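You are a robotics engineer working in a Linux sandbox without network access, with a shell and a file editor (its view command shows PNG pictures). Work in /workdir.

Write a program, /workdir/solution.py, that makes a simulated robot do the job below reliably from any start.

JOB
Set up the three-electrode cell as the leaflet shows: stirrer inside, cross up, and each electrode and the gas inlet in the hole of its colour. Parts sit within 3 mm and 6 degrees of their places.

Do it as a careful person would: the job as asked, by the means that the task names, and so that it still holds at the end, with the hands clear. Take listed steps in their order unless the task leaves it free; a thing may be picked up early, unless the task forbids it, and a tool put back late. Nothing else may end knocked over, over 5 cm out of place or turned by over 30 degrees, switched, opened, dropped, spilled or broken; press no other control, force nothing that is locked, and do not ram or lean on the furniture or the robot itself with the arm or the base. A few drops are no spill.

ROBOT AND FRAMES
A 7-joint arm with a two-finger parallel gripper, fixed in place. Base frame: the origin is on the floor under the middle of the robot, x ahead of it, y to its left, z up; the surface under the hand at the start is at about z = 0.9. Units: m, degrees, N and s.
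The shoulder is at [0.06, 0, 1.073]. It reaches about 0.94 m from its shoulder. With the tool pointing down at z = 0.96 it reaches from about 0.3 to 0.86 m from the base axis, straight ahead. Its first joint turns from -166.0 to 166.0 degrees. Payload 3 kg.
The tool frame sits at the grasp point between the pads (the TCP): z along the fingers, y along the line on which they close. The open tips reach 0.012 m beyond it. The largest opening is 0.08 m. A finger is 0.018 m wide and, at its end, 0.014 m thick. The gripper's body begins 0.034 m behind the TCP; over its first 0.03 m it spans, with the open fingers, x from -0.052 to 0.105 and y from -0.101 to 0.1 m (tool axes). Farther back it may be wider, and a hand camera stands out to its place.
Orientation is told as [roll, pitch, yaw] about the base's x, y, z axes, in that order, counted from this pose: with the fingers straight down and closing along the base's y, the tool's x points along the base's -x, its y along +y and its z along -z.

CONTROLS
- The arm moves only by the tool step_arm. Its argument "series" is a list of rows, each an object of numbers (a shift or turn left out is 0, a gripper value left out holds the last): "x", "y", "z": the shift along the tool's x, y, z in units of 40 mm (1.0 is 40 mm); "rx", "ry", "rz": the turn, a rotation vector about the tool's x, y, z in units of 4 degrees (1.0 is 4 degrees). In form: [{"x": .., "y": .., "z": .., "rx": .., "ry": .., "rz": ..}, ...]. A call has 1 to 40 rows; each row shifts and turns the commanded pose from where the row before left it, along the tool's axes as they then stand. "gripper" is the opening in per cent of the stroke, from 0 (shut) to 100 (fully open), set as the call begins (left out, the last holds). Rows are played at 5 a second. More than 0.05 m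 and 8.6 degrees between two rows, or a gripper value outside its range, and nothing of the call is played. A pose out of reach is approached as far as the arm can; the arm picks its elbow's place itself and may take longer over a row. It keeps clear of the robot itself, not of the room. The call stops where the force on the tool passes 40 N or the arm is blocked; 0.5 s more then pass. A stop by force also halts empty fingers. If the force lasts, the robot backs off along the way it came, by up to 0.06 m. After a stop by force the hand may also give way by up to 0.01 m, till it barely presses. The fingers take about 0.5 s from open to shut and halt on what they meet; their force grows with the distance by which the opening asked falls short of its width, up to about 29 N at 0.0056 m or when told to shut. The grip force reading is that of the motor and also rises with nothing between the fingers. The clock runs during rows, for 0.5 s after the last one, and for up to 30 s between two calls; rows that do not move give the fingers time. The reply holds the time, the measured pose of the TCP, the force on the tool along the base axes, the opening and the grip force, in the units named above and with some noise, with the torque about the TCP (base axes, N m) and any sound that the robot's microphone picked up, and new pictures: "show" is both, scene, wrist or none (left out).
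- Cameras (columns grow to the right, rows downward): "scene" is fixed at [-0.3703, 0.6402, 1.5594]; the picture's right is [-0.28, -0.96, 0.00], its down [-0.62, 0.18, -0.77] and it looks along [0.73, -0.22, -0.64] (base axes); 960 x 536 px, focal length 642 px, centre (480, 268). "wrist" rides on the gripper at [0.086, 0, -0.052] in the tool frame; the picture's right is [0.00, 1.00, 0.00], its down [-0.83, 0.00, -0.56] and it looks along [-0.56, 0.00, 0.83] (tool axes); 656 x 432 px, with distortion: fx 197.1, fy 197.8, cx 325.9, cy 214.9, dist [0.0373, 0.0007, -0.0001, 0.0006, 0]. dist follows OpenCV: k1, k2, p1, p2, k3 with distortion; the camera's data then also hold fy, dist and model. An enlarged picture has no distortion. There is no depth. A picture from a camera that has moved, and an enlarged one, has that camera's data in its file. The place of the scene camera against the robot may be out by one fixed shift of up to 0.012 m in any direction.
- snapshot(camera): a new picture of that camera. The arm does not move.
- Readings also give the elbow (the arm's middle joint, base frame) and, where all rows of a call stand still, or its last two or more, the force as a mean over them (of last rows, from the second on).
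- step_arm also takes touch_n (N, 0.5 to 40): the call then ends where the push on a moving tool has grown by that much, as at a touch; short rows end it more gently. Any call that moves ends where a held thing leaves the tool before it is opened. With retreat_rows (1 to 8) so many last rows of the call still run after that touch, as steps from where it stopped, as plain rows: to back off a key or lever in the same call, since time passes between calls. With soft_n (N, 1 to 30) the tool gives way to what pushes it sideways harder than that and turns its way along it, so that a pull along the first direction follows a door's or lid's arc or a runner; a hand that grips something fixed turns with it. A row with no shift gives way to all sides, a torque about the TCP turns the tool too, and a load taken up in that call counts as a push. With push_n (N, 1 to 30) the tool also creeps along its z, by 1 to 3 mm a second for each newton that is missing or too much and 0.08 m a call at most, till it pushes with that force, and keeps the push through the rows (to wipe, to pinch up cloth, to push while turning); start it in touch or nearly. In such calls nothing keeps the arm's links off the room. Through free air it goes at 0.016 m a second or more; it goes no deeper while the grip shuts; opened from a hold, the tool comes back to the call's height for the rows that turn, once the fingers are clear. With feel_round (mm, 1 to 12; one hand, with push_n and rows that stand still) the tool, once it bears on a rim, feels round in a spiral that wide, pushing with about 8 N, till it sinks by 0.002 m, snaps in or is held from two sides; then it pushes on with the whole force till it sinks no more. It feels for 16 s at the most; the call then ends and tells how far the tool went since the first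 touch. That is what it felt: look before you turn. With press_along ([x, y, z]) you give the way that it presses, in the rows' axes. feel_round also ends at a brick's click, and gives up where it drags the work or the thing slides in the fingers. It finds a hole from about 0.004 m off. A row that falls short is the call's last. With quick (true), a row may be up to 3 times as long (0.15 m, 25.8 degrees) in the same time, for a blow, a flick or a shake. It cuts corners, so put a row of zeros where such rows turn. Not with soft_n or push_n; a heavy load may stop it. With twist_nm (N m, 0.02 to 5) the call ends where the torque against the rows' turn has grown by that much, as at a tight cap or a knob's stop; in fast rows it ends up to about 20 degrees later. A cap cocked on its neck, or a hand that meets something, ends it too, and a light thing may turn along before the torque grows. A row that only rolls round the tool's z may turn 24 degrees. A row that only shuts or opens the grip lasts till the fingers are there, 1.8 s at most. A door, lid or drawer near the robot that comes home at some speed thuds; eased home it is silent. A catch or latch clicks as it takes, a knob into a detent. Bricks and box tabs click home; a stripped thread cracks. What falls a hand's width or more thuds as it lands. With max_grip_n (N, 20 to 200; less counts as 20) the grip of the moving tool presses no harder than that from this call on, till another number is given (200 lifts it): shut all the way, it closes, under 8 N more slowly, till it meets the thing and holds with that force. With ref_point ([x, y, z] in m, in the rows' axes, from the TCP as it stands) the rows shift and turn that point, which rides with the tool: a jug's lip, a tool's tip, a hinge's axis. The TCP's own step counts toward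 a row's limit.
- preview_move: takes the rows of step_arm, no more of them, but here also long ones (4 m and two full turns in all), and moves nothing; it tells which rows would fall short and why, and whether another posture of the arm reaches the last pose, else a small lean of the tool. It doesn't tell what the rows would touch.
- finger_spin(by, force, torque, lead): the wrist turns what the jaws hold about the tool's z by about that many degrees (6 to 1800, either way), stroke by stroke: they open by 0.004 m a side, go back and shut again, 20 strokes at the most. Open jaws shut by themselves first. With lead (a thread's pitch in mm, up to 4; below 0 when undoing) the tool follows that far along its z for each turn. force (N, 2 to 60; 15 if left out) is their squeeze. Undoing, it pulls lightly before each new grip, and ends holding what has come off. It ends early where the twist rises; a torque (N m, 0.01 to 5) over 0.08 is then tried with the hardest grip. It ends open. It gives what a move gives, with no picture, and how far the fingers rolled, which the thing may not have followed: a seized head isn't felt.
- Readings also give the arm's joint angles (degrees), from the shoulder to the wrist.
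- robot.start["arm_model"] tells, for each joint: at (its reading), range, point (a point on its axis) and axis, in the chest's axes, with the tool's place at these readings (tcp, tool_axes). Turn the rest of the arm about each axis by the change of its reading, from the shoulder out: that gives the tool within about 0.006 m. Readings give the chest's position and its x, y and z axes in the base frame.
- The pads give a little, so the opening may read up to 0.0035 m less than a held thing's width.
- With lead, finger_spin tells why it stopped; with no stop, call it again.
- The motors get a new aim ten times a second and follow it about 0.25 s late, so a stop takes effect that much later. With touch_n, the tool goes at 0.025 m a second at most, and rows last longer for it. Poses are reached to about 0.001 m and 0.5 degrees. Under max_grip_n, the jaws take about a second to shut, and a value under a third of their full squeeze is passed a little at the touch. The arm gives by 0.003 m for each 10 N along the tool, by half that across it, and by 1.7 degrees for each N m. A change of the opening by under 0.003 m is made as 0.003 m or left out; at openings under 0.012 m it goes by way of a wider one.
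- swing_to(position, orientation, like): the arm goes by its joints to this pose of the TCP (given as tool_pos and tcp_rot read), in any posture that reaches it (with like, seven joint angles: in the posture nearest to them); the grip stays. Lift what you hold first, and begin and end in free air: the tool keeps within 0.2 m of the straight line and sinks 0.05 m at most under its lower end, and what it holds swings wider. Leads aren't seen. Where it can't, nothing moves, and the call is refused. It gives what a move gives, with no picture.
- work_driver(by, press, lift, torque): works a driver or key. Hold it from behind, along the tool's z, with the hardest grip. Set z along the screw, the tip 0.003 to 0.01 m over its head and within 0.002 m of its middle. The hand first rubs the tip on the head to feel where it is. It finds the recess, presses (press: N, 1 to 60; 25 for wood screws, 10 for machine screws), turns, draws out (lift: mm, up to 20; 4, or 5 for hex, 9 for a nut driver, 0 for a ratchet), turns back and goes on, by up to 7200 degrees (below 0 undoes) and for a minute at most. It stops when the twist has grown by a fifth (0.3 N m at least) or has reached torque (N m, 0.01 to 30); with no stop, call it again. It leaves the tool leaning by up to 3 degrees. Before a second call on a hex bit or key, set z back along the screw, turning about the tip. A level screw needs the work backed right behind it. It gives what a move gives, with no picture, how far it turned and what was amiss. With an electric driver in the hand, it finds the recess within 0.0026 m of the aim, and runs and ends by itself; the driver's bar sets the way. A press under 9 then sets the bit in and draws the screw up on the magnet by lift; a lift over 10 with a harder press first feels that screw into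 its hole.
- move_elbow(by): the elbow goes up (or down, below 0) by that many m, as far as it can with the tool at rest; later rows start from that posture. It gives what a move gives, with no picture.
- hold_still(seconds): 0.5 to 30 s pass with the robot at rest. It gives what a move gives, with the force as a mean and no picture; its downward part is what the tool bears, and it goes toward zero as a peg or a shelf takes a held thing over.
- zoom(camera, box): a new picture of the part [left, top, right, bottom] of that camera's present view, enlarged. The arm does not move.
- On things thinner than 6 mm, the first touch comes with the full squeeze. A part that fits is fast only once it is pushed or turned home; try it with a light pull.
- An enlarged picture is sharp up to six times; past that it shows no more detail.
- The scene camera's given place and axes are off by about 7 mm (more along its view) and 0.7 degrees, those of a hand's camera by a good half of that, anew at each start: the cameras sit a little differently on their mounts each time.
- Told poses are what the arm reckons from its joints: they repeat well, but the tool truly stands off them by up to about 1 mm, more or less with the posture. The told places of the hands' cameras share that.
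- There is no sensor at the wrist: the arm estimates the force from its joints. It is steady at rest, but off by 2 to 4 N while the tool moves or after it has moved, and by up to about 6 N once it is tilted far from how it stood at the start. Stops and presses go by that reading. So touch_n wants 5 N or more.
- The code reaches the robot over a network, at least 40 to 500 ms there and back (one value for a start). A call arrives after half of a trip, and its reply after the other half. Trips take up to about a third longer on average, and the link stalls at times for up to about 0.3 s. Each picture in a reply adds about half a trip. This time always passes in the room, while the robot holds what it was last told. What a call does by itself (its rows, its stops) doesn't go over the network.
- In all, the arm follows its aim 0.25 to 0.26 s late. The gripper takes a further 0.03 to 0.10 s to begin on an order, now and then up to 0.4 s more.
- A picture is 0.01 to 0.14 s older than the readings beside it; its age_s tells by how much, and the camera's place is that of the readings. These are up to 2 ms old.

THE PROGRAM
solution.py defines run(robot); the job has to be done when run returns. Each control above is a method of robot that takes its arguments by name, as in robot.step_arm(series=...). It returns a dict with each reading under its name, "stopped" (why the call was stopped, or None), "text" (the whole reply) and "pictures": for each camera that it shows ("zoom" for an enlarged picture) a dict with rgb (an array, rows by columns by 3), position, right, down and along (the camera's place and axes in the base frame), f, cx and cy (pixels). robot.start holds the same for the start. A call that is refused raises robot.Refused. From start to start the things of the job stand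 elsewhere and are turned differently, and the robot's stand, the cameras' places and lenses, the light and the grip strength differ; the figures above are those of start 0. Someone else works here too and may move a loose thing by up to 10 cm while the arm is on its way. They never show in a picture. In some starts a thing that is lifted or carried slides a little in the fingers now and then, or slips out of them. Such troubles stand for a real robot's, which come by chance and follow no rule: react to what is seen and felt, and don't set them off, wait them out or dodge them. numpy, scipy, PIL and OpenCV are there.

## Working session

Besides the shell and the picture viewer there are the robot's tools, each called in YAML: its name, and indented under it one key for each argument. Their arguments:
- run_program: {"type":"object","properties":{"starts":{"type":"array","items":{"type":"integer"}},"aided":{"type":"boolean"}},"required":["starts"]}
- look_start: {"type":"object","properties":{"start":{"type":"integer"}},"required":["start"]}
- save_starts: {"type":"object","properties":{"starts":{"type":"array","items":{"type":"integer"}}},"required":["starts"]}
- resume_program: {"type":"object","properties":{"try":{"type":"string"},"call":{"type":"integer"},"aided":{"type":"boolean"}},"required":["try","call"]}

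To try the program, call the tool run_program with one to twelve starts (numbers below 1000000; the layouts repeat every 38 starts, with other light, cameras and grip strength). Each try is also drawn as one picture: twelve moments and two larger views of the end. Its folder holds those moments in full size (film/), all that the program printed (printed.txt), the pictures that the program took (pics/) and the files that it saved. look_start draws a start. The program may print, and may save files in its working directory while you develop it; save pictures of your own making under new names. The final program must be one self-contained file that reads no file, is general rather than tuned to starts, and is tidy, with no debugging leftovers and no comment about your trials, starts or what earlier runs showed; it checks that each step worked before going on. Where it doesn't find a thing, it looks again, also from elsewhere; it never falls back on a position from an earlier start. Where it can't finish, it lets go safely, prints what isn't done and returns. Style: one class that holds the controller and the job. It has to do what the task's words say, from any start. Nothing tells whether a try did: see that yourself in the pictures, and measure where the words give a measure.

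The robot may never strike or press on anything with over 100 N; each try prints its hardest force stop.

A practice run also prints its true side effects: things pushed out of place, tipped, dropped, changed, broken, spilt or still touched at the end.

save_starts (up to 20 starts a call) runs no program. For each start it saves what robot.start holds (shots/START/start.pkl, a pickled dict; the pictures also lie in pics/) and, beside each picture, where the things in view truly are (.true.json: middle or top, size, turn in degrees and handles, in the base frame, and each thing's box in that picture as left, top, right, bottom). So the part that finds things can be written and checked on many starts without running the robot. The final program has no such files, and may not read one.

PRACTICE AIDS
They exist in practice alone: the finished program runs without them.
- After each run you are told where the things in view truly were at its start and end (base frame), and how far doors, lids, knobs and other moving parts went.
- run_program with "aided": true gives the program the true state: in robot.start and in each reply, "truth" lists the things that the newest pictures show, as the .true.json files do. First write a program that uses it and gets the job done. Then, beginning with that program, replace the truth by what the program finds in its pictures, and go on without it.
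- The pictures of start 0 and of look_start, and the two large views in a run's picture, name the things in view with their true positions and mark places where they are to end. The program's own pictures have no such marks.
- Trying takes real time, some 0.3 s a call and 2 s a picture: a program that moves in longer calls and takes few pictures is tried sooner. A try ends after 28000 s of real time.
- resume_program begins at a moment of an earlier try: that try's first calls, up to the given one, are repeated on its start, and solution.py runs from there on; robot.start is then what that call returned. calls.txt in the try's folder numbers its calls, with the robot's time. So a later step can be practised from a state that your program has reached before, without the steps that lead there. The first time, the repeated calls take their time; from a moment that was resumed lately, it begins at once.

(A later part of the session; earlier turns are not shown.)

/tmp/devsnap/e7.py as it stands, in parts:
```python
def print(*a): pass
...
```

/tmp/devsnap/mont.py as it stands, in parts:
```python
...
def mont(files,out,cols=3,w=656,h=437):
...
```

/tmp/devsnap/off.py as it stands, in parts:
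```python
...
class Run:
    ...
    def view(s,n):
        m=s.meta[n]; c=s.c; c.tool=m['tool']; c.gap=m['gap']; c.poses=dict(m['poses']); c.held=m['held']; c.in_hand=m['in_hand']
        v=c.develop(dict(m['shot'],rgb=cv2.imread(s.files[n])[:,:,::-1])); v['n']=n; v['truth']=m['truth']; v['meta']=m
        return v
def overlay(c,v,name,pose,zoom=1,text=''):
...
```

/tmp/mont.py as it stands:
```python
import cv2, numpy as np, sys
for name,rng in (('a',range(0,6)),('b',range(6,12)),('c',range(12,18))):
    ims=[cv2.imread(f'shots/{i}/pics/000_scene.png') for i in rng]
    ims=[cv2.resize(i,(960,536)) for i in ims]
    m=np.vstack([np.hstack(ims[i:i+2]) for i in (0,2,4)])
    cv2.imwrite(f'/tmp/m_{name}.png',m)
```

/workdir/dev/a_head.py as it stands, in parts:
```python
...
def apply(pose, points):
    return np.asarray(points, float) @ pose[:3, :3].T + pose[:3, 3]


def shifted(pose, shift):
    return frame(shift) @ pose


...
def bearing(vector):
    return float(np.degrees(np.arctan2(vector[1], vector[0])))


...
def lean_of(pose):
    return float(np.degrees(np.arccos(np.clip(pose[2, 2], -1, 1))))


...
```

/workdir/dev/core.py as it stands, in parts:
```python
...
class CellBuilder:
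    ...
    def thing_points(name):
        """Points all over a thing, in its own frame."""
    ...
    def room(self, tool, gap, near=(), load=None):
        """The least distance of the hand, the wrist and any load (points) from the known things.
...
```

run_program:
  starts: [1060,1061,1062,1063,1064,1065,1066,1067]
  aided: true

```text
start 1060: the program ran to its end; ended at 873 s after 484 calls; force stops 0; side effects: none; picture: runs/082_start1060/film.png
truly, at the start (base frame, m): cell stand middle [0.394, 0.456, 0.957], turned -54.0 degrees; glass cell middle [0.372, 0.664, 0.93], turned -29.0 degrees; stirrer disc middle [0.351, 0.77, 0.907], turned -131.0 degrees; cell lid middle [0.146, 0.733, 0.912], turned -21.0 degrees; reference electrode middle [0.543, 0.355, 0.953], turned -58.0 degrees; working electrode middle [0.564, 0.322, 0.953], turned -58.0 degrees; gas inlet middle [0.586, 0.288, 0.954], turned -58.0 degrees; counter electrode middle [0.607, 0.254, 0.953], turned -58.0 degrees; electrode holder middle [0.575, 0.305, 0.93], turned -58.0 degrees
truly, at the end (base frame, m): cell stand middle [0.394, 0.456, 0.957], turned -54.0 degrees; glass cell middle [0.388, 0.453, 0.96], turned 87.0 degrees; stirrer disc middle [0.388, 0.453, 0.94], turned 36.0 degrees; cell lid middle [0.4, 0.461, 0.992], turned -55.0 degrees; reference electrode middle [0.391, 0.469, 0.995], turned 4.0 degrees; working electrode middle [0.371, 0.456, 0.995], turned -112.0 degrees; gas inlet middle [0.405, 0.45, 0.996], turned 127.0 degrees; counter electrode middle [0.385, 0.436, 0.995], turned -152.0 degrees; electrode cell leaflet middle [0.636, 0.646, 1.033], turned -43.0 degrees; electrode holder middle [0.575, 0.304, 0.93], turned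 -58.0 degrees
relay stirrer
Trouble: test drop yellow 5.
fell [-18. -70.   5.] 90 seen (array([-18., -69.,   6.]), 90)
draw yellow [-46.9  37.5] -0.0 slant 0
relay yellow
Trouble: test drop blue 5.
fell [-79. -74.   5.] 90 seen (array([-79., -73.,   6.]), 90)
Trouble: test drop red 6.
fell [-103.  -52.    5.] 90 seen (array([-103.,  -52.,    6.]), 90)
draw red [-37.6 -40.1] -0.0 slant 0
relay red
Trouble: test drop green 3.
fell [-20.   0.  52.] 0 seen (array([-20.,  -0.,  53.]), 0)
The cell is set up.
cpu 218 t 873 calls 484

start 1061: the program ran to its end; ended at 2228 s after 1263 calls; force stops 0; side effects: none; picture: runs/082_start1061/film.png
truly, at the start (base frame, m): cell stand middle [0.211, 0.509, 0.957], turned -55.0 degrees; glass cell middle [0.257, 0.681, 0.93], turned 116.0 degrees; stirrer disc middle [0.097, 0.858, 0.907], turned 88.0 degrees; cell lid middle [0.05, 0.56, 0.909], turned 1.0 degrees; reference electrode middle [0.391, 0.361, 0.953], turned -7.0 degrees; working electrode middle [0.431, 0.356, 0.953], turned -7.0 degrees; gas inlet middle [0.47, 0.351, 0.954], turned -7.0 degrees; counter electrode middle [0.51, 0.346, 0.953], turned -7.0 degrees; lid rest middle [0.136, 0.73, 0.903], turned -45.0 degrees
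truly, at the end (base frame, m): cell stand middle [0.211, 0.509, 0.957], turned -55.0 degrees; glass cell middle [0.205, 0.506, 0.96], turned -130.0 degrees; stirrer disc middle [0.206, 0.506, 0.94], turned 124.0 degrees; cell lid middle [0.217, 0.515, 0.992], turned -56.0 degrees; reference electrode middle [0.208, 0.523, 0.995], turned -69.0 degrees; working electrode middle [0.417, 0.327, 0.906], turned 155.0 degrees; gas inlet middle [0.221, 0.503, 0.996], turned -45.0 degrees; counter electrode middle [0.681, 0.252, 0.906], turned 51.0 degrees; lid rest middle [0.136, 0.73, 0.903], turned -45.0 degrees; electrode cell leaflet middle [0.529, 0.647, 1.033], turned -40.0 degrees
relay stirrer
Trouble: test drop yellow 5.
fell [-140.   69.    5.] 90 seen (array([-138.,   69.,    6.]), 90)
draw yellow [88.6 34.2] -0.0 slant 0
draw yellow [91.8 24.4] 0.0 slant 0
relay yellow
not in yellow
not in yellow
Trouble: test drop blue 5.
fell [-126.   28.    5.] 90 seen (array([-126.,   28.,    6.]), 90)
draw blue [-55.2  23.6] 0.0 slant 0
relay blue
not in blue
relay blue
Trouble: test drop red 5.
fell [33.  9. 98.] 0 seen None
Trouble: the counter electrode was not found.
Trouble: the counter electrode is not where it was.
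Trouble: test drop green 4.
fell [ -7. -32.  10.] 101 seen (array([ -2., -69.,   6.]), 90)
relay green
MOVED counter electrode t1751-1758 cur green [ 197. -106.  -93.] 58.0 90
MOVED electrode holder t1751-1758 cur green [-474.  353.    0.] -113.0 0
Trouble: the working electrode is not where it was.
Trouble: the working electrode was not found.
Trouble: the fingers met something before they were round the working electrode.
MOVED electrode holder t1909-1911 cur green [ 6. 13.  0.] 0.0 0
MOVED electrode holder t1911-1913 cur green [3. 6. 0.] 1.0 0
not in green
relay green
Trouble: there is no room to grip the working electrode.
Not in place: counter electrode, working electrode.
cpu 508 t 2228 calls 1263

start 1062: the program ran to its end; ended at 1069 s after 578 calls; force stops 0; side effects: ec blue on the floor; picture: runs/082_start1062/film.png
truly, at the start (base frame, m): cell stand middle [0.71, 0.039, 0.957], turned -100.0 degrees; glass cell middle [0.799, 0.173, 0.93], turned 36.0 degrees; stirrer disc middle [0.831, 0.297, 0.907], turned 22.0 degrees; cell lid middle [0.676, 0.401, 0.913], turned 14.0 degrees; reference electrode middle [0.727, -0.139, 0.953], turned -108.0 degrees; working electrode middle [0.714, -0.177, 0.953], turned -108.0 degrees; gas inlet middle [0.702, -0.215, 0.954], turned -108.0 degrees; counter electrode middle [0.69, -0.253, 0.953], turned -108.0 degrees; lid rest middle [0.707, 0.355, 0.903], turned -61.0 degrees
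truly, at the end (base frame, m): cell stand middle [0.71, 0.039, 0.957], turned -100.0 degrees; glass cell middle [0.704, 0.041, 0.96], turned 151.0 degrees; stirrer disc middle [0.704, 0.04, 0.94], turned -100.0 degrees; cell lid middle [0.718, 0.038, 0.992], turned -100.0 degrees; reference electrode middle [0.463, 0.133, 0.006], turned -53.0 degrees; working electrode middle [0.695, 0.055, 0.995], turned -10.0 degrees; gas inlet middle [0.714, 0.027, 0.996], turned -103.0 degrees; counter electrode middle [0.69, 0.032, 0.995], turned -109.0 degrees; electrode holder middle [0.708, -0.196, 0.93], turned -108.0 degrees
relay stirrer
Trouble: test drop yellow 4.
fell [  92. -135.    6.] 90 seen (array([  93., -135.,    6.]), 90)
Trouble: test drop blue 5.
fell [-238. -335. -894.] 90 seen (array([-255.,  -11.,   36.]), 90)
Trouble: the reference electrode is not where it was.
Trouble: the reference electrode was not found.
Trouble: the reference electrode was not found.
Trouble: the reference electrode is not where it was.
Trouble: the reference electrode was not found.
Trouble: test drop red 3.
fell [61. -1. 53.] 0 seen (array([59.,  0., 53.]), 0)
Trouble: test drop green 3.
fell [-19.  -2.  53.] 0 seen (array([-19.,  -1.,  53.]), 0)
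Not in place: reference electrode.
cpu 258 t 1068 calls 578

start 1063: the program ran to its end; ended at 1661 s after 702 calls; force stops 0; side effects: none; picture: runs/082_start1063/film.png
truly, at the start (base frame, m): cell stand middle [0.458, 0.51, 0.957], turned 126.0 degrees; glass cell middle [0.39, 0.646, 0.93], turned -113.0 degrees; stirrer disc middle [0.338, 0.594, 0.907], turned -79.0 degrees; cell lid middle [0.301, 0.805, 0.915], turned -156.0 degrees; reference electrode middle [0.613, 0.48, 0.953], turned -78.0 degrees; working electrode middle [0.621, 0.441, 0.953], turned -78.0 degrees; gas inlet middle [0.629, 0.402, 0.954], turned -78.0 degrees; counter electrode middle [0.637, 0.363, 0.953], turned -78.0 degrees
truly, at the end (base frame, m): cell stand middle [0.458, 0.51, 0.957], turned 126.0 degrees; glass cell middle [0.464, 0.514, 0.96], turned -113.0 degrees; stirrer disc middle [0.464, 0.514, 0.94], turned 40.0 degrees; cell lid middle [0.452, 0.506, 0.992], turned 127.0 degrees; reference electrode middle [0.461, 0.498, 0.995], turned -22.0 degrees; working electrode middle [0.641, 0.521, 0.906], turned -105.0 degrees; gas inlet middle [0.447, 0.517, 0.996], turned 67.0 degrees; counter electrode middle [0.465, 0.531, 0.995], turned -155.0 degrees; electrode holder middle [0.625, 0.421, 0.93], turned -79.0 degrees
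Trouble: the glass slipped out of the fingers.
Trouble: test drop yellow 6.
fell [ -1. -59.   7.] 93 seen (array([ -2., -55.,   6.]), 90)
draw yellow [-60.8 -73. ] 0.0 slant 0
draw yellow [-60.4 -73.3] -0.0 slant 0
relay yellow
Trouble: test drop blue 3.
fell [-61.  -2.  52.] 0 seen (array([-60.,   0.,  53.]), 0)
Trouble: test drop red 5.
fell [ -6. -75.   5.] 90 seen (array([ -6., -75.,   6.]), 90)
draw red [-43.3 -84.5] -0.0 slant 15
draw red [-33.7 -88.8] -0.0 slant 0
relay red
Trouble: test drop green 4.
fell [-96.  34.   5.] 90 seen (array([-110.,    2.,    6.]), 90)
Trouble: the working electrode is not where it was.
Trouble: the working electrode was not found.
Trouble: the working electrode was not found.
Not in place: working electrode.
cpu 678 t 1660 calls 702

start 1064: the program ran to its end; ended at 1281 s after 682 calls; force stops 0; side effects: none; picture: runs/082_start1064/film.png
truly, at the start (base frame, m): cell stand middle [0.325, 0.544, 0.957], turned -52.0 degrees; glass cell middle [0.112, 0.605, 0.93], turned 64.0 degrees; stirrer disc middle [0.071, 0.702, 0.907], turned 132.0 degrees; cell lid middle [0.284, 0.706, 0.909], turned 8.0 degrees; reference electrode middle [0.423, 0.42, 0.953], turned -73.0 degrees; working electrode middle [0.434, 0.382, 0.953], turned -73.0 degrees; gas inlet middle [0.446, 0.343, 0.954], turned -73.0 degrees; counter electrode middle [0.457, 0.305, 0.953], turned -73.0 degrees
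truly, at the end (base frame, m): cell stand middle [0.325, 0.544, 0.957], turned -52.0 degrees; glass cell middle [0.32, 0.539, 0.96], turned -175.0 degrees; stirrer disc middle [0.319, 0.54, 0.94], turned -140.0 degrees; cell lid middle [0.332, 0.548, 0.992], turned -51.0 degrees; reference electrode middle [0.322, 0.556, 0.995], turned 20.0 degrees; working electrode middle [0.303, 0.541, 0.995], turned 28.0 degrees; gas inlet middle [0.338, 0.537, 0.996], turned -78.0 degrees; counter electrode middle [0.319, 0.522, 0.995], turned -123.0 degrees; electrode holder middle [0.44, 0.362, 0.93], turned -73.0 degrees; electrode cell leaflet middle [0.549, 0.674, 1.033], turned -45.0 degrees
Trouble: the glass slipped out of the fingers.
Trouble: the lid slipped out of the fingers.
Trouble: test drop yellow 6.
fell [-142.   24.    6.] 90 seen (array([-144.,   25.,    6.]), 90)
draw yellow [ 93.1 -18.9] 0.0 slant 15
draw yellow [ 62.4 -71.6] 0.0 slant 0
relay yellow
Trouble: test drop blue 4.
fell [ 10. 161.   6.] 90 seen (array([ 11., 161.,   6.]), 90)
relay blue
not in blue
Trouble: the reference electrode does not sit in its place.
Trouble: test drop red 6.
fell [-78. -71.   6.] 90 seen (array([-78., -71.,   6.]), 90)
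draw red [-88.2 -35.3] 0.0 slant 0
Trouble: test drop green 6.
fell [-44. -11.  99.] 0 seen (array([-26.,  22.,   6.]), 90)
Trouble: the working electrode is not where it was.
draw green [-81.8  48.2] 0.0 slant 0
Trouble: the working electrode is not to be seen in the fingers.
not in green
Trouble: the reference electrode does not sit in its place.
Trouble: the reference electrode is not where it was.
Trouble: the reference electrode does not sit in its place.
The cell is set up.
cpu 470 t 1280 calls 682

start 1065: the program ran to its end; ended at 2364 s after 950 calls; force stops 0; side effects: none; picture: runs/082_start1065/film.png
truly, at the start (base frame, m): cell stand middle [0.423, 0.515, 0.957], turned -38.0 degrees; glass cell middle [0.357, 0.637, 0.93], turned -57.0 degrees; stirrer disc middle [0.45, 0.825, 0.907], turned 22.0 degrees; cell lid middle [0.27, 0.582, 0.909], turned -116.0 degrees; reference electrode middle [0.497, 0.421, 0.953], turned -33.0 degrees; working electrode middle [0.531, 0.399, 0.953], turned -33.0 degrees; gas inlet middle [0.564, 0.377, 0.954], turned -33.0 degrees; counter electrode middle [0.598, 0.356, 0.953], turned -33.0 degrees; electrode holder middle [0.547, 0.388, 0.93], turned -33.0 degrees; lid rest middle [0.278, 0.73, 0.903], turned -45.0 degrees
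truly, at the end (base frame, m): cell stand middle [0.423, 0.515, 0.957], turned -38.0 degrees; glass cell middle [0.419, 0.51, 0.96], turned 56.0 degrees; stirrer disc middle [0.418, 0.512, 0.94], turned -128.0 degrees; cell lid middle [0.428, 0.521, 0.992], turned -37.0 degrees; reference electrode middle [0.417, 0.527, 0.995], turned -2.0 degrees; working electrode middle [0.471, 0.463, 0.906], turned -37.0 degrees; gas inlet middle [0.436, 0.512, 0.996], turned -25.0 degrees; counter electrode middle [0.608, 0.373, 0.912], turned -49.0 degrees; electrode holder middle [0.544, 0.382, 0.93], turned -37.0 degrees; electrode cell leaflet middle [0.645, 0.633, 1.033], turned -36.0 degrees
draw stirrer [-69.3 -40. ] -0.0 slant 50
relay stirrer
Trouble: test drop yellow 6.
fell [-55. -91.   7.] 90 seen (array([-55., -91.,   6.]), 90)
relay yellow
Trouble: test drop blue 3.
fell [-60.  -1.  54.] 0 seen (array([-60.,   0.,  53.]), 0)
Trouble: test drop red 5.
fell [ -8. 109.   7.] 90 seen (array([ -8., 111.,   6.]), 90)
draw red [  4.7 -34.7] 0.0 slant 0
draw red [54.8 -4.5] 0.0 slant 15
draw red [ 66.9 -67.4] 0.0 slant 0
relay red
not in red
relay red
MOVED working electrode t1146-1150 cur red [-3. -5.  0.] -4.0 0
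MOVED electrode holder t1146-1150 cur red [-3. -6.  0.] -3.0 0
Trouble: the counter electrode was not found.
Trouble: there is no room to grip the counter electrode.
Trouble: the counter electrode was not found.
Trouble: test drop green 5.
fell [-106.   26.    7.] 90 seen (array([-105.,   28.,    6.]), 90)
Trouble: the working electrode is not where it was.
Trouble: the working electrode was not found.
Trouble: the working electrode was not found.
Trouble: there is no room to grip the working electrode.
Trouble: the working electrode is not where it was.
Trouble: the working electrode was not found.
Not in place: counter electrode, working electrode.
cpu 2353 t 2363 calls 950

start 1066: the program ran to its end; ended at 1044 s after 595 calls; force stops 0; side effects: none; picture: runs/082_start1066/film.png
truly, at the start (base frame, m): cell stand middle [0.368, 0.57, 0.957], turned -116.0 degrees; glass cell middle [0.225, 0.805, 0.93], turned 169.0 degrees; stirrer disc middle [0.431, 0.667, 0.907], turned 117.0 degrees; cell lid middle [0.365, 0.768, 0.915], turned 26.0 degrees; reference electrode middle [0.551, 0.549, 0.953], turned -36.0 degrees; working electrode middle [0.583, 0.526, 0.953], turned -36.0 degrees; gas inlet middle [0.616, 0.503, 0.954], turned -36.0 degrees; counter electrode middle [0.648, 0.479, 0.953], turned -36.0 degrees
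truly, at the end (base frame, m): cell stand middle [0.368, 0.57, 0.957], turned -116.0 degrees; glass cell middle [0.362, 0.573, 0.96], turned -138.0 degrees; stirrer disc middle [0.363, 0.573, 0.94], turned -22.0 degrees; cell lid middle [0.376, 0.567, 0.992], turned -117.0 degrees; reference electrode middle [0.379, 0.579, 0.995], turned -47.0 degrees; working electrode middle [0.358, 0.59, 0.995], turned 15.0 degrees; gas inlet middle [0.368, 0.557, 0.996], turned 101.0 degrees; counter electrode middle [0.346, 0.569, 0.995], turned -116.0 degrees; electrode holder middle [0.602, 0.516, 0.93], turned -35.0 degrees
relay stirrer
Trouble: test drop yellow 4.
fell [21. -2. 53.] 0 seen (array([21.,  0., 53.]), 0)
Trouble: test drop blue 6.
fell [-114.    4.    5.] 90 seen (array([-116.,   43.,    6.]), 90)
draw blue [20.1 28.6] -0.0 slant 0
relay blue
not in blue
relay blue
Trouble: test drop red 3.
fell [  58. -145.    5.] 90 seen (array([  58., -182.,    6.]), 90)
relay red
Trouble: test drop green 6.
fell [ -78. -137.    5.] 90 seen (array([ -79., -135.,    6.]), 90)
relay green
The cell is set up.
cpu 131 t 1044 calls 595

start 1067: the program ran to its end; ended at 1219 s after 651 calls; force stops 0; side effects: none; picture: runs/082_start1067/film.png
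truly, at the start (base frame, m): cell stand middle [0.441, 0.483, 0.957], turned 136.0 degrees; glass cell middle [0.385, 0.692, 0.93], turned 33.0 degrees; stirrer disc middle [0.315, 0.626, 0.907], turned 122.0 degrees; cell lid middle [0.281, 0.516, 0.909], turned 165.0 degrees; reference electrode middle [0.535, 0.4, 0.953], turned -65.0 degrees; working electrode middle [0.551, 0.364, 0.953], turned -65.0 degrees; gas inlet middle [0.568, 0.328, 0.954], turned -65.0 degrees; counter electrode middle [0.585, 0.291, 0.953], turned -65.0 degrees; electrode holder middle [0.56, 0.346, 0.93], turned -65.0 degrees
truly, at the end (base frame, m): cell stand middle [0.441, 0.483, 0.957], turned 136.0 degrees; glass cell middle [0.446, 0.489, 0.96], turned 36.0 degrees; stirrer disc middle [0.446, 0.489, 0.94], turned 137.0 degrees; cell lid middle [0.436, 0.478, 0.992], turned 137.0 degrees; reference electrode middle [0.446, 0.471, 0.995], turned -44.0 degrees; working electrode middle [0.502, 0.438, 0.95], turned 137.0 degrees; gas inlet middle [0.429, 0.488, 0.996], turned 169.0 degrees; counter electrode middle [0.445, 0.506, 0.995], turned 4.0 degrees; electrode holder middle [0.56, 0.346, 0.93], turned -65.0 degrees; electrode cell leaflet middle [0.607, 0.678, 1.033], turned -45.0 degrees
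Trouble: test drop yellow 5.
fell [ 38. -91.   6.] 90 seen (array([ 36., -92.,   6.]), 90)
draw yellow [-54.   26.2] 0.0 slant 0
relay yellow
Trouble: test drop blue 4.
fell [-113.    6.    6.] 90 seen (array([-115.,    8.,    6.]), 90)
draw blue [53.8 26.6] -0.0 slant 0
relay blue
not in blue
Trouble: test drop red 5.
fell [187.  -5.   6.] 90 seen (array([186.,  -4.,   6.]), 90)
relay red
Trouble: test drop green 6.
fell [-108.  -15.   50.] 120 seen (array([-108.,   -8.,   36.]), 90)
Trouble: the working electrode is not where it was.
Trouble: the working electrode was not found.
Trouble: the working electrode was not found.
Trouble: the working electrode was not found.
Trouble: the working electrode was not found.
Not in place: working electrode.
cpu 454 t 1219 calls 651
```

```bash
cd /workdir/dev; sed -n 195,222p c_see.py; sed -n 316,392p c_see.py; for s in 1063 1067; do echo "#### $s"; grep -v "^  #" ../runs/082_start$s/log.txt | grep -A32 "test drop green" | cut -c1-150; done
```

```text
    # ------------------------------------------------------------------ searching pictures

    @staticmethod
    def peaks(score, middle, half, floor, apart):
        """Place and index of the best maxima of a map that is laid out like a top view."""
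        score, step = np.array(score, np.float32), 2 * half / (len(score) - 1)
        for _ in range(24):
            _, highest, _, (column, row) = cv2.minMaxLoc(score)
            if highest < floor:
                return
            yield np.array([column, row]) * step + middle[:2] - half, (row, column)
            cv2.circle(score, (column, row), int(apart / step), -1.0, -1)

    def blobs(self, view, z, middle, half, colour):
        """Middle and long direction of each patch of a colour that is about the size of a cap or a ring."""
        rgb, seen = self.top_view(view, z, middle, half)
        hue, saturation, value = cv2.split(cv2.cvtColor(rgb, cv2.COLOR_RGB2HSV))
        mask = (np.abs((hue - HUES[colour] + 180) % 360 - 180) < (35 if colour == "green" else 18))
        vivid = (saturation > (0.48 if colour == "blue" else 0.36)) & (saturation * value > 0.09)
        mask &= seen & (vivid | (saturation * value > 0.17))
        _, labels, stats, middles = cv2.connectedComponentsWithStats(np.uint8(mask))
        for label in 1 + np.flatnonzero((stats[1:, 4] > 50) & (stats[1:, 4] < 900)):
            offsets = (np.argwhere(labels == label)[:, ::-1] - middles[label]) @ (1, 1j)
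            yield middles[label] + middle[:2] - half, np.angle((offsets ** 2).sum(), deg=True) / 2

    @staticmethod
    def edge_maps(rgb, seen, sharp):
                yield frame((origin.real, origin.imag, z), np.angle(turn, deg=True))

    def guesses(self, name, view, z, lying, middle, half):
        """Rough poses of a thing that stands or lies at the level z, within half of a middle."""
        if name not in HOLES:
            return list(getattr(self, f"guess_{'lying_' * lying}{name}")(view, z, middle, half))
        blobs = self.blobs(view, z + (6 if lying else 12), middle, half + 20, name)
        if lying:
            return [laid(name, (*place, z), yaw + turn) for place, yaw in blobs
                    for turn in (0, -8, 8, -16, 16, 180, 172, 188, 164, 196)]
        return [frame((*place, z)) for place, _ in blobs]

    def plausible(self, name, pose, view):
        """False for the leaflet's drawings, for hidden, empty or far places and for what would hang in the air."""
        place, eye = middle_of(name, pose), self.eye(view)
        if "leaflet" in self.poses:
            far, near = apply(inv(self.poses["leaflet"]), [place, eye])
            crossing = near + (far - near) * near[2] / (near[2] - far[2])
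            if far[2] < 6 and abs(crossing[0]) < 210 and crossing[1] < 305:
                return False
        foot = place - (0, 0, half_height(name, pose))
        if foot[2] < self.bench + 15:
            hiding = {"stand", "lid"} if name == "glass" else {"stand"} - {name}
            if self.distances(line(foot, eye, 80), set(self.poses) - hiding).min() == 0:
                return False
        elif name in self.handled and self.distances(foot[None], (name,))[0] > 6:
            return False
        if is_lying(pose) and self.distances(place[None], (name,))[0] == 0:
            return False
        if name == "stirrer" and name in self.handled and norm((pose - self.place_of(name))[:3, 3]) > 20:
            if self.distances(line(place, eye, 80), (name,)).min() < 2:
                return False
        if name in self.handled and not is_lying(pose) and self.within_work([place])[0] < -180:
            return False
        return (norm(place[:2] - SHOULDER[:2]) < 1020
                and all(other != name or norm(place - empty) > 15 for other, empty in self.phantoms))

    def best_fit(self, name, candidates):
        """Of pairs of a view and a rough pose, the pose that fits its view best, or None.

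        A stirrer that fits poorly may lie on the lid's rest, or lean on its edge.
        """
        fits = []
        for view, guess in candidates:
            if self.plausible(name, guess, view):
                turns = name in ("stand", "stirrer") or is_lying(guess)
                spread = (6, 6, 4, 4, 4, 10) if name == "lid" else (6, 6, 0, 0, 0, 10 * turns)
                for reach in (3, 9) if name == "stand" else (3,):
                    pose, share, _ = self.fit(shape_of(name, guess), guess, [view], spread, reach)
                    fits.append((share, pose, view))
        fits.sort(key=lambda fit: -fit[0])
        if name == "stirrer" and fits and fits[0][0] < 0.85:
            for (_, pose, view), way in itertools.product(fits[:4], range(0, 361, 60)):
                if pose[2, 3] < self.bench + 15:
                    guess = tipped(name, pose, 22 * (way > 0), way)
                    pose, share, _ = self.fit(name, guess, [view], (6, 6, 4, 8, 8, 10), 3)
                    fits.append((share - 0.06, pose, view))
        share, pose, _ = max(fits, key=lambda fit: fit[0], default=(0, None, None))
        return pose if share > LEAST_SHARE[name] else None

    def spot(self, name, views, levels, middle, half):
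        """The pose of a thing, on one of the levels, in whichever of the views shows it best; or None."""
        candidates = [(view, guess) for view in views for height, lying in levels
                      for guess in self.guesses(name, view, self.bench + height, lying, middle, half)]
        return self.best_fit(name, candidates)

    def follow(self, name, views, half):
        """The pose of a known thing if the views show it within half of where it was, else None."""
        old = self.poses[name]
        middle = middle_of(name, old)
        z = middle[2] - half_height(name, old)
        if is_tumbled(name, old):
            old = frame((*middle[:2], z))
        near = [(view, guess) for view in views * (name != "stand")
                for guess in self.guesses(name, view, z, is_lying(old), middle, half)]
        return self.best_fit(name, [(view, old) for view in views] + near)

#### 1063
PRINT Trouble: test drop green 4.
===== green
spot stand [447, 448, 449, 450] 4 ERR 0.6 -0.3 0.9 a0.1 lean 0.0/0
spot green [448, 450] 128 ERR -27.9 7.2 -37.1 lean 90.0/90
PRINT fell [-96.  34.   5.] 90 seen (array([-110.,    2.,    6.]), 90)
spot green [453] 11 ERR -6.5 1.8 -37.1 lean 90.0/90
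grip green r 779 roll 21 slant 90 80 False room 3.6
spot green [455] 1 ERR None
PRINT Trouble: the working electrode is not where it was.
===== green
spot stand [459, 460, 461, 462] 4 ERR 0.9 -0.6 0.9 a0.1 lean 0.0/0
spot green [460, 462] 127 ERR None
spot green [464, 465] 129 ERR None
spot green [471, 472] 96 ERR None
spot green [475] 32 ERR None
PRINT Trouble: the working electrode was not found.
===== green
spot stand [479, 480, 481, 482] 4 ERR 0.5 -1.1 0.9 a-0.1 lean 0.0/0
spot green [480, 482] 127 ERR -140.9 24.9 -7.1 lean 90.0/90
spot green [485] 1 ERR None
PRINT Trouble: the working electrode is not where it was.
===== green
spot stand [489, 490, 491, 492] 4 ERR 0.4 -0.6 0.9 a-0.0 lean 0.0/0
spot green [490, 492] 127 ERR None
spot green [494, 495] 129 ERR -4.2 1.5 -37.1 lean 90.0/90
spot green [500] 11 ERR -6.7 1.9 -37.1 lean 90.0/90
grip green r 779 roll 21 slant 90 80 False room 3.6
spot green [502] 1 ERR None
PRINT Trouble: the working electrode is not where it was.
===== green
spot stand [506, 507, 508, 509] 4 ERR 0.7 -0.8 0.9 a0.1 lean 0.0/0
spot green [507, 509] 127 ERR None
spot green [511, 512] 129 ERR None
#### 1067
PRINT Trouble: test drop green 6.
===== green
spot stand [425, 426, 427, 428] 4 ERR 0.5 0.7 0.2 a0.6 lean 0.0/0
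spot green [425, 426, 428] 242 ERR 1.2 7.3 -34.8 lean 90.0/120
PRINT fell [-108.  -15.   50.] 120 seen (array([-108.,   -8.,   36.]), 90)
spot green [431] 11 ERR None
PRINT Trouble: the working electrode is not where it was.
===== green
spot stand [435, 436, 437, 438] 4 ERR 1.0 0.7 0.2 a0.3 lean 0.0/0
spot green [435, 436, 438] 242 ERR None
spot green [440, 441] 192 ERR 28.3 2.5 -64.8 lean 90.0/120
spot green [446] 11 ERR None
PRINT Trouble: the working electrode is not where it was.
===== green
spot stand [450, 451, 452, 453] 4 ERR 0.4 0.8 0.2 a0.3 lean 0.0/0
spot green [450, 451, 453] 253 ERR None
spot green [455, 456] 192 ERR None
spot green [462, 463] 192 ERR None
spot green [466] 64 ERR None
PRINT Trouble: the working electrode was not found.
===== green
spot stand [470, 471, 472, 473] 4 ERR 0.6 0.9 0.2 a0.2 lean 0.0/0
spot green [470, 471, 473] 253 ERR 1.5 7.0 -34.8 lean 90.0/120
spot green [476] 11 ERR None
PRINT Trouble: the working electrode is not where it was.
===== green
spot stand [480, 481, 482, 483] 4 ERR 0.4 1.0 0.2 a0.5 lean 0.0/0
spot green [480, 481, 483] 253 ERR None
spot green [485, 486] 182 ERR 28.6 3.1 -64.8 lean 90.0/120
spot green [491] 11 ERR None
PRINT Trouble: the working electrode is not where it was.
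===== green
spot stand [495, 496, 497, 498] 4 ERR 0.1 1.1 0.2 a0.6 lean 0.0/0
```

```bash
cd /workdir/dev; cat mont.py; python3 - <<'EOF'
import cv2,numpy as np,glob
ims=[]
for s in (1061,1063,1065,1067):
    im=cv2.imread(f'/workdir/runs/082_start{s}/film.png'); ims.append(im[600:])
cv2.imwrite('/tmp/m.png',np.vstack(ims))
EOF
```

```text
import cv2, numpy as np, sys
def mont(files,out,cols=3,w=656,h=437):
    ims=[]
    for f in files:
        im=cv2.imread(f) if isinstance(f,str) else f
        s=min(w/im.shape[1],h/im.shape[0]); im=cv2.resize(im,None,fx=s,fy=s,interpolation=cv2.INTER_AREA if s<1 else cv2.INTER_CUBIC)
        c=np.zeros((h,w,3),np.uint8); c[:im.shape[0],:im.shape[1]]=im[:h,:w]
        if isinstance(f,str): cv2.putText(c,f.split('/')[-1][:-4],(4,14),0,0.5,(0,255,255),1)
        ims.append(c)
    while len(ims)%cols: ims.append(np.zeros((h,w,3),np.uint8))
    cv2.imwrite(out,np.vstack([np.hstack(ims[i:i+cols]) for i in range(0,len(ims),cols)]))
if __name__=='__main__':
    import glob
    d=sys.argv[1]; cols=int(sys.argv[2]); w=int(sys.argv[3])
    fs=[glob.glob(f'{d}/pics/{int(n):03d}_*.png')[0] for n in sys.argv[4:]]
    mont(fs,'/tmp/m.png',cols,w,w*2//3)
```

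View /tmp/m.png

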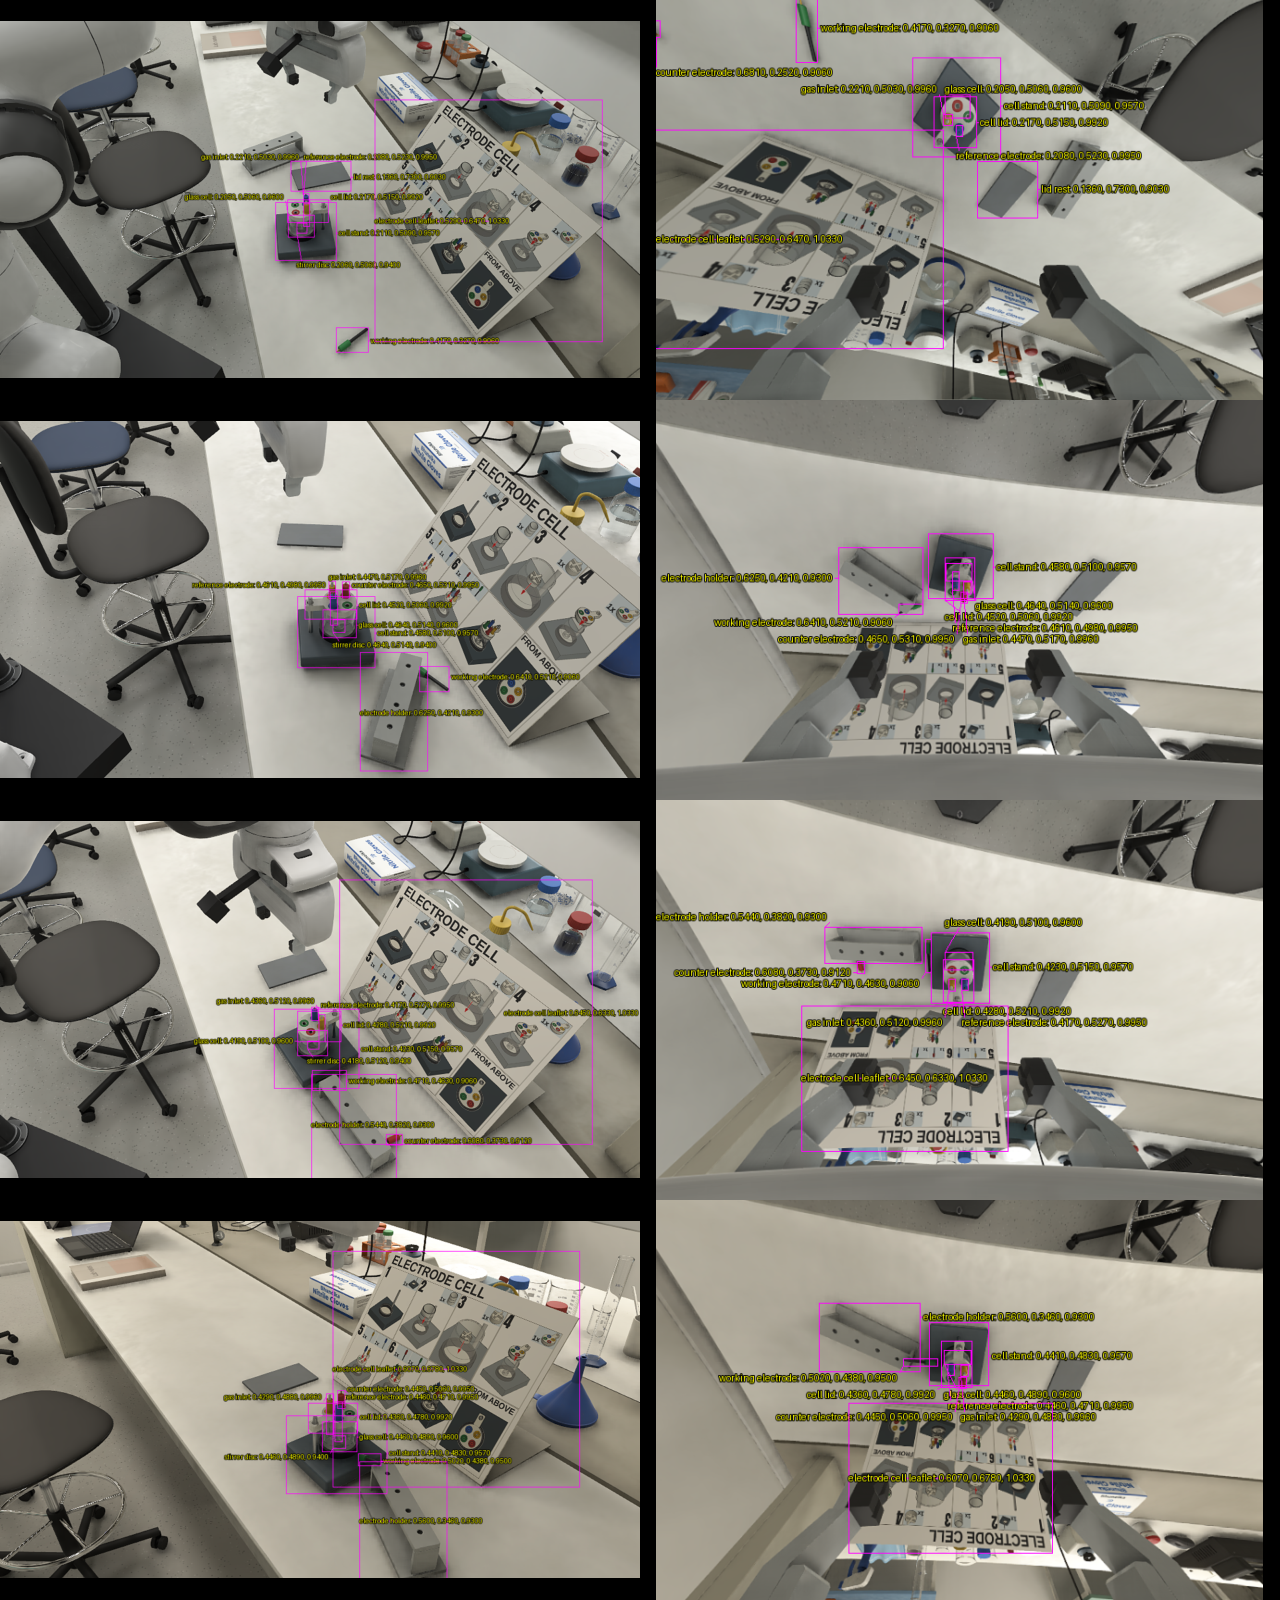

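```bash
cd /workdir/dev; L=../runs/082_start1061/log.txt; n=$(grep -n "test drop green" $L | cut -d: -f1); sed -n "$n,+75p" $L | cut -c1-215; echo ......; grep -v "^  #" $L | grep -A14 "test drop red" | cut -c1-150
```

```text
PRINT Trouble: test drop green 4.
===== green
  #960 t1718 rows 8  [ 211.7  543.2 1280.9] [0.1, 3.0, 73.9] F [-0.1, -1.9, 0.2] w 0.0244 0.0  err [0.4 0.2 0.7] [ 0.1  0.  -0.2]
spot stand [961, 962, 963, 964] 4 ERR -0.8 0.1 0.5 a-0.1 lean 0.0/0
spot red [961, 962, 963] 379 ERR None
spot green [961, 962, 963, 964] 244 ERR 0.8 -30.9 -36.5 lean 90.0/101
PRINT fell [ -7. -32.  10.] 101 seen (array([ -2., -69.,   6.]), 90)
  #965 t1732 rows 10  [ 319.4  316.  1012.7] [-0.2, -0.1, 83.9] F [-0.7, -0.8, 0.7] w 0.0244 0.0  err [ 0.2  0.1 -0.3] [-0.2  0.1 -0.1]
  #966 t1734 rows 4 {'gripper': 100.0} [ 319.2  316.2 1012.7] [-0.2, 0.0, 83.9] F [-0.7, -0.9, 0.4] w 0.0798 0.1 mean force: [-0.74, -0.9, 0.42]
spot green [967] 11 ERR 3.3 -5.9 -36.5 lean 90.0/101
  #968 t1737 rows 5  [437.1 272.4 981.8] [0.1, -20.0, 82.5] F [-1.2, -0.8, 2.2] w 0.0798 0.0  err [-0.9  0.4 -0.3] [ 0.1  0.  -0.1]
grip green r 482 roll 45 slant 70 30 True room 16.3
spot green [969] 11 ERR 0.8 -5.6 -36.5 lean 90.0/101
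fit lying green [967, 969] share 0.86 moved [-0.2 -0.2  1.1] ERR 0.2 -6.9 -32.6 lean 99.9/101
  #970 t1739 rows 4  [439.6 287.3 984.7] [0.2, -10.0, 90.4] F [-1.2, -1.5, 0.3] w 0.0798 0.1  err [ 0.6 -0.1  0.2] [ 0.   0.1 -0.1]
grip green r 483 roll 52 slant 90 30 True room 8.0
  #971 t1741 rows 4 {'gripper': 37.5} [439.6 287.3 984.7] [0.2, -10.0, 90.4] F [-1.2, -1.6, 0.4] w 0.0304 0.0 mean force: [-1.18, -1.54, 0.34]
  #972 t1742 rows 3  [439.2 289.7 969.2] [0.2, -10.0, 90.9] F [-0.4, -0.9, 0.4] w 0.0304 0.0  err [ 0.3 -0.4 -0.5] [0.1 0.1 0.4]
  #973 t1744 rows 6 {'touch_n': 7.0} [439.8 294.2 945. ] [0.2, -10.0, 90.9] F [-0.2, -1.0, 0.9] w 0.0304 0.1  err [ 0.6  0.3 -0.1] [0. 0. 0.]
  #974 t1746 rows 5 {'touch_n': 7.0} [438.7 296.8 925.6] [0.2, -10.1, 90.9] F [-0.6, -0.9, 0.5] w 0.0304 0.1  err [-0.2 -0.7  0.3] [0.  0.1 0. ]
  #975 t1747 rows 4 {'touch_n': 7.0} [440.3 299.1 915.5] [0.2, -10.1, 90.9] F [-0.9, -1.6, 0.4] w 0.0304 0.1  err [ 0.3  0.9 -0. ] [0. 0. 0.]
  #976 t1749 rows 4 {'gripper': 0.0} [440.3 299.1 915.4] [0.2, -10.1, 90.9] F [-0.9, -1.7, 0.4] w 0.0108 32.1 mean force: [-0.88, -1.64, 0.38]
see green 977 [-0.2  0.  -1.2] [-0. -0. -0.] prior ERR 0.0 -6.9 -34.6 lean 99.9/99
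  #978 t1751 rows 4  [440.3 298.7 945.1] [0.2, -10.0, 90.9] F [-1.3, -0.5, -0.5] w 0.0108 32.3  err [-0.4 -0.  -0.2] [-0.  -0.1 -0. ]
PRINT relay green
PRINT MOVED counter electrode t1751-1758 cur green [ 197. -106.  -93.] 58.0 90
PRINT MOVED electrode holder t1751-1758 cur green [-474.  353.    0.] -113.0 0
  #979 t1758 rows 31  [ 38.8 626.3 943.3] [0.2, -0.5, 90.3] F [-0.6, -1.3, -0.2] w 0.0108 32.0  err [ 1.6  1.1 -0.7] [ 0.2  0.3 -0.1]
see green 980 [ 0.1 -0.1  1.7] [ 0.  11.1  0. ] prior ERR -0.3 -6.8 -25.3 lean 90.3/77
PRINT in hand green [-14.6  -0.1  11.7] change [ 0.3 -0.1  4. ] [ 0.  11.1  0. ]
  #981 t1761 rows 7  [ 28.9 625.  945.4] [-0.5, -11.3, 60.8] F [-0.7, -1.6, 0.7] w 0.0108 32.0  err [-0.4 -0.3  0.5] [-0.4  0.   0.4]
see green 982 [0. 0. 0.] [-0.   0.1 -0. ] prior ERR -3.8 -6.6 -37.3 lean 90.0/88
  #983 t1763 rows 3  [ 29.2 625.2 935. ] [0.2, -11.1, 60.1] F [0.1, -1.3, 0.1] w 0.0108 31.7  err [-0.1 -0.1  0. ] [ 0.1 -0.2 -0.3]
  #984 t1764 rows 3 {'touch_n': 7.0} [ 29.  625.4 928.5] [0.6, -11.1, 60.1] F [-1.2, -1.6, 2.3] w 0.0108 31.6  err [ 0.2 -0.1  1.3] [ 0.4 -0.   0. ]
  #985 t1766 rows 3 {'touch_n': 7.0} [ 28.5 627.3 927.8] [1.3, -11.2, 60.2] F [-1.6, -1.0, 2.2] w 0.0108 31.8 stopped in row 3: the force on the tool changed by as much as was asked; the commanded pose now lies on t
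  #986 t1767 rows 4 {'gripper': 24.5} [ 29.1 626.7 927.4] [1.3, -11.2, 60.2] F [-1.1, -1.3, 0.1] w 0.0198 0.0 mean force: [-1.12, -1.28, 0.27]
  #987 t1769 rows 6  [ 23.9 616.  986.1] [1.3, -11.2, 60.2] F [-0.6, -0.2, 0.7] w 0.0198 0.1  err [-0.2 -0.6 -0.1] [-0. -0.  0.]
  #988 t1771 rows 4 {'gripper': 34.75} [ 23.8 616.  986. ] [1.3, -11.2, 60.2] F [-0.6, -0.3, 0.7] w 0.0278 0.0 mean force: [-0.54, -0.25, 0.71]
  #989 t1773 rows 7  [  18.7  603.  1055.5] [1.3, -11.2, 60.2] F [-1.9, -0.2, -0.1] w 0.0278 0.1  err [-0.1  0.4  0.9] [-0. -0.  0.]
===== green
  #990 t1776 rows 9  [ 211.8  542.9 1280.2] [0.2, 2.8, 74.2] F [-1.5, -1.0, 0.1] w 0.0278 0.1  err [ 0.2  0.3 -0.1] [0.2 0.2 0.2]
spot stand [991, 992, 993, 994] 4 ERR -0.6 0.5 0.5 a-0.1 lean 0.0/0
spot red [991, 992, 993] 381 ERR None
spot green [991, 992, 993, 994] 24 ERR 1.2 -9.8 -25.9 lean 90.0/90
  #995 t1786 rows 31  [ 67.5 527.7 992.6] [0.5, 44.8, -119.2] F [-0.5, -1.5, 0.1] w 0.0278 0.0  err [ 0.7 -1.1 -0.4] [0.2 0.2 0.3]
  #996 t1787 rows 4 {'gripper': 100.0} [ 67.4 527.7 992.6] [0.5, 44.8, -119.2] F [-0.4, -1.5, 0.1] w 0.0794 0.1 mean force: [-0.43, -1.54, 0.09]
spot green [997] 11 ERR None
PRINT Trouble: the working electrode is not where it was.
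  #998 t1789 rows 4 {'gripper': 100.0} [ 67.4 527.7 992.6] [0.5, 44.8, -119.2] F [-0.4, -1.6, 0.0] w 0.0794 0.0 mean force: [-0.44, -1.55, 0.09]
  #999 t1791 rows 7  [  43.1  484.7 1042.2] [0.5, 44.8, -119.2] F [-0.8, -1.1, 0.6] w 0.0794 0.0  err [ 0.1 -0.4 -0. ] [ 0.  0. -0.]
===== green
  #1000 t1798 rows 31  [ 210.6  541.9 1280.5] [0.3, 2.8, 73.9] F [-0.3, -0.8, 0.1] w 0.0794 0.1  err [-1.1 -0.7  0.2] [ 0.3  0.2 -0.1]
spot stand [1001, 1002, 1003, 1004] 4 ERR -0.6 0.4 0.5 a-0.1 lean 0.0/0
spot red [1001, 1002, 1003] 369 ERR None
spot green [1001, 1002, 1003, 1004] 276 ERR None
  #1005 t1805 rows 7  [ -25.4  576.6 1279. ] [-0.4, 3.2, 98.0] F [-1.0, -1.0, 0.3] w 0.0794 0.1  err [-0.6 -0.4 -1.3] [-0.4 -0.2 -0. ]
spot red [1006, 1007] 74 ERR None
spot green [1006, 1007, 1009] 128 ERR -3.1 -4.7 -38.5 lean 90.0/90
  #1010 t1815 rows 28  [ 64.6 534.9 980.5] [-0.1, 45.1, -118.4] F [-1.0, 0.0, 0.7] w 0.0794 0.0  err [-0.2  0.7 -0.5] [ 0.  -0.1 -0.1]
  #1011 t1817 rows 4 {'gripper': 100.0} [ 64.7 535.  980.6] [-0.1, 45.1, -118.4] F [-1.0, -0.1, 0.7] w 0.0794 0.1 mean force: [-0.96, -0.07, 0.67]
spot green [1012] 11 ERR None
PRINT Trouble: the working electrode is not where it was.
  #1013 t1819 rows 4 {'gripper': 100.0} [ 64.7 535.  980.6] [-0.1, 45.1, -118.4] F [-1.0, -0.1, 0.7] w 0.0794 0.0 mean force: [-0.92, -0.06, 0.68]
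  #1014 t1821 rows 7  [  41.2  490.7 1030. ] [-0.1, 45.1, -118.4] F [-1.3, -0.3, 0.1] w 0.0794 0.1  err [ 0.4 -0.3  0.4] [-0.  0.  0.]
===== green
  #1015 t1828 rows 31  [ 211.9  543.9 1279.7] [0.0, 3.2, 74.2] F [-1.4, -1.7, 0.1] w 0.0794 0.0  err [ 1.2  0.  -0.5] [-0.  -0.2  0.2]
spot stand [1016, 1017, 1018, 1019] 4 ERR -0.8 0.3 0.5 a-0.1 lean 0.0/0
spot red [1016, 1017, 1018] 380 ERR None
spot green [1016, 1017, 1018, 1019] 276 ERR None
  #1020 t1834 rows 7  [ -24.7  577.6 1281.3] [0.0, 3.0, 97.8] F [-0.9, -2.3, 0.9] w 0.0794 0.2  err [0.2 0.4 1. ] [ 0.   0.  -0.2]
spot red [1021, 1022] 74 ERR None
spot green [1021, 1022, 1024] 127 ERR None
  #1025 t1841 rows 13  [ 432.5  451.1 1278.1] [0.1, 2.9, 50.1] F [-0.5, -0.7, 0.1] w 0.0794 0.0  err [ 1.6 -0.7 -2.1] [0.1 0.1 0.1]
spot red [1026, 1027, 1028, 1029] 433 ERR -6.4 4.4 -38.5 lean 90.0/90
spot green [1027, 1028, 1029] 136 ERR None
  #1030 t1849 rows 9  [ 121.5  466.5 1265.3] [-0.2, 15.0, 82.0] F [-1.8, -1.6, 0.5] w 0.0794 0.1  err [-1.  -0.2  1.1] [-0.2 -0.  -0. ]
......
PRINT Trouble: test drop red 5.
===== red
spot stand [640, 641, 642, 643] 4 ERR -0.7 -0.1 0.5 a-0.1 lean 0.0/0
spot red [640, 641, 642] 370 ERR None
spot green [640, 641, 642, 643] 5 ERR -0.4 -1.0 0.5 lean 0.0/0
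spot red [645, 646] 74 ERR None
spot red [650, 651, 652, 653] 359 ERR None
spot red [656] 161 ERR None
PRINT fell [33.  9. 98.] 0 seen None
PRINT Trouble: the counter electrode was not found.
===== red
spot stand [660, 661, 662, 663] 4 ERR -0.5 0.2 0.5 a-0.1 lean 0.0/0
spot red [660, 661, 662] 380 ERR None
spot green [660, 661, 662, 663] 5 ERR -0.5 -0.6 0.5 lean 0.0/0
spot red [665, 666] 74 ERR None
```

```bash
cd /workdir/dev; cat > t8.py <<'EOF'
from off import *
R=Run('082_start1061'); c=R.c
m=R.meta[977]; c.poses=dict(m['poses']); c.tool=shifted(m['tool'],(0,0,30)); c.held='green'; c.in_hand=m['in_hand']; c.gap=11
print({k:(p[:3,3].round(),round(bearing(p[:3,0])),round(lean_of(p))) for k,p in c.poses.items()})
print(m['truth']['electrode holder'])
P=m['tool']@m['in_hand']; print(apply(inv(c.poses['holder'])@P,[(0,0,34),(0,0,0),(0,0,-46)]).round())
print(c.room(c.tool,11,load=apply(c.in_hand,c.thing_points('green'))))
ims=[overlay(c,R.view(n),'lying green',P) for n in (967,969,977,980)]
v=R.view(962); ims.append(overlay(c,v,'lying green',None)); ims.append(overlay(c,R.view(961),'lying green',None))
mont(ims,'/tmp/m.png',3,520,400)
EOF
python3 t8.py
```

```text
{'leaflet': (array([468., 572., 901.]), -39, 62), 'stand': (array([204., 505., 901.]), -55, 0), 'holder': (array([450., 352., 901.]), -7, 0), 'glass': (array([204., 505., 931.]), -55, 0), 'stirrer': (array([204., 505., 935.]), -55, 0), 'lid': (array([205., 505., 984.]), -55, 0), 'yellow': (array([ 221.,  502., 1003.]), -55, 0), 'blue': (array([ 208.,  522., 1003.]), -55, 0)}
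{'name': 'electrode holder', 'centre': [0.451, 0.354, 0.93], 'size': [0.176, 0.068, 0.06], 'yaw': -7.0, 'tilt': 0, 'foot_top_z': [0.9, 0.96]}
[[ -1. -71.   4.]
 [ -5. -38.  10.]
 [-11.   7.  18.]]
0.0
```

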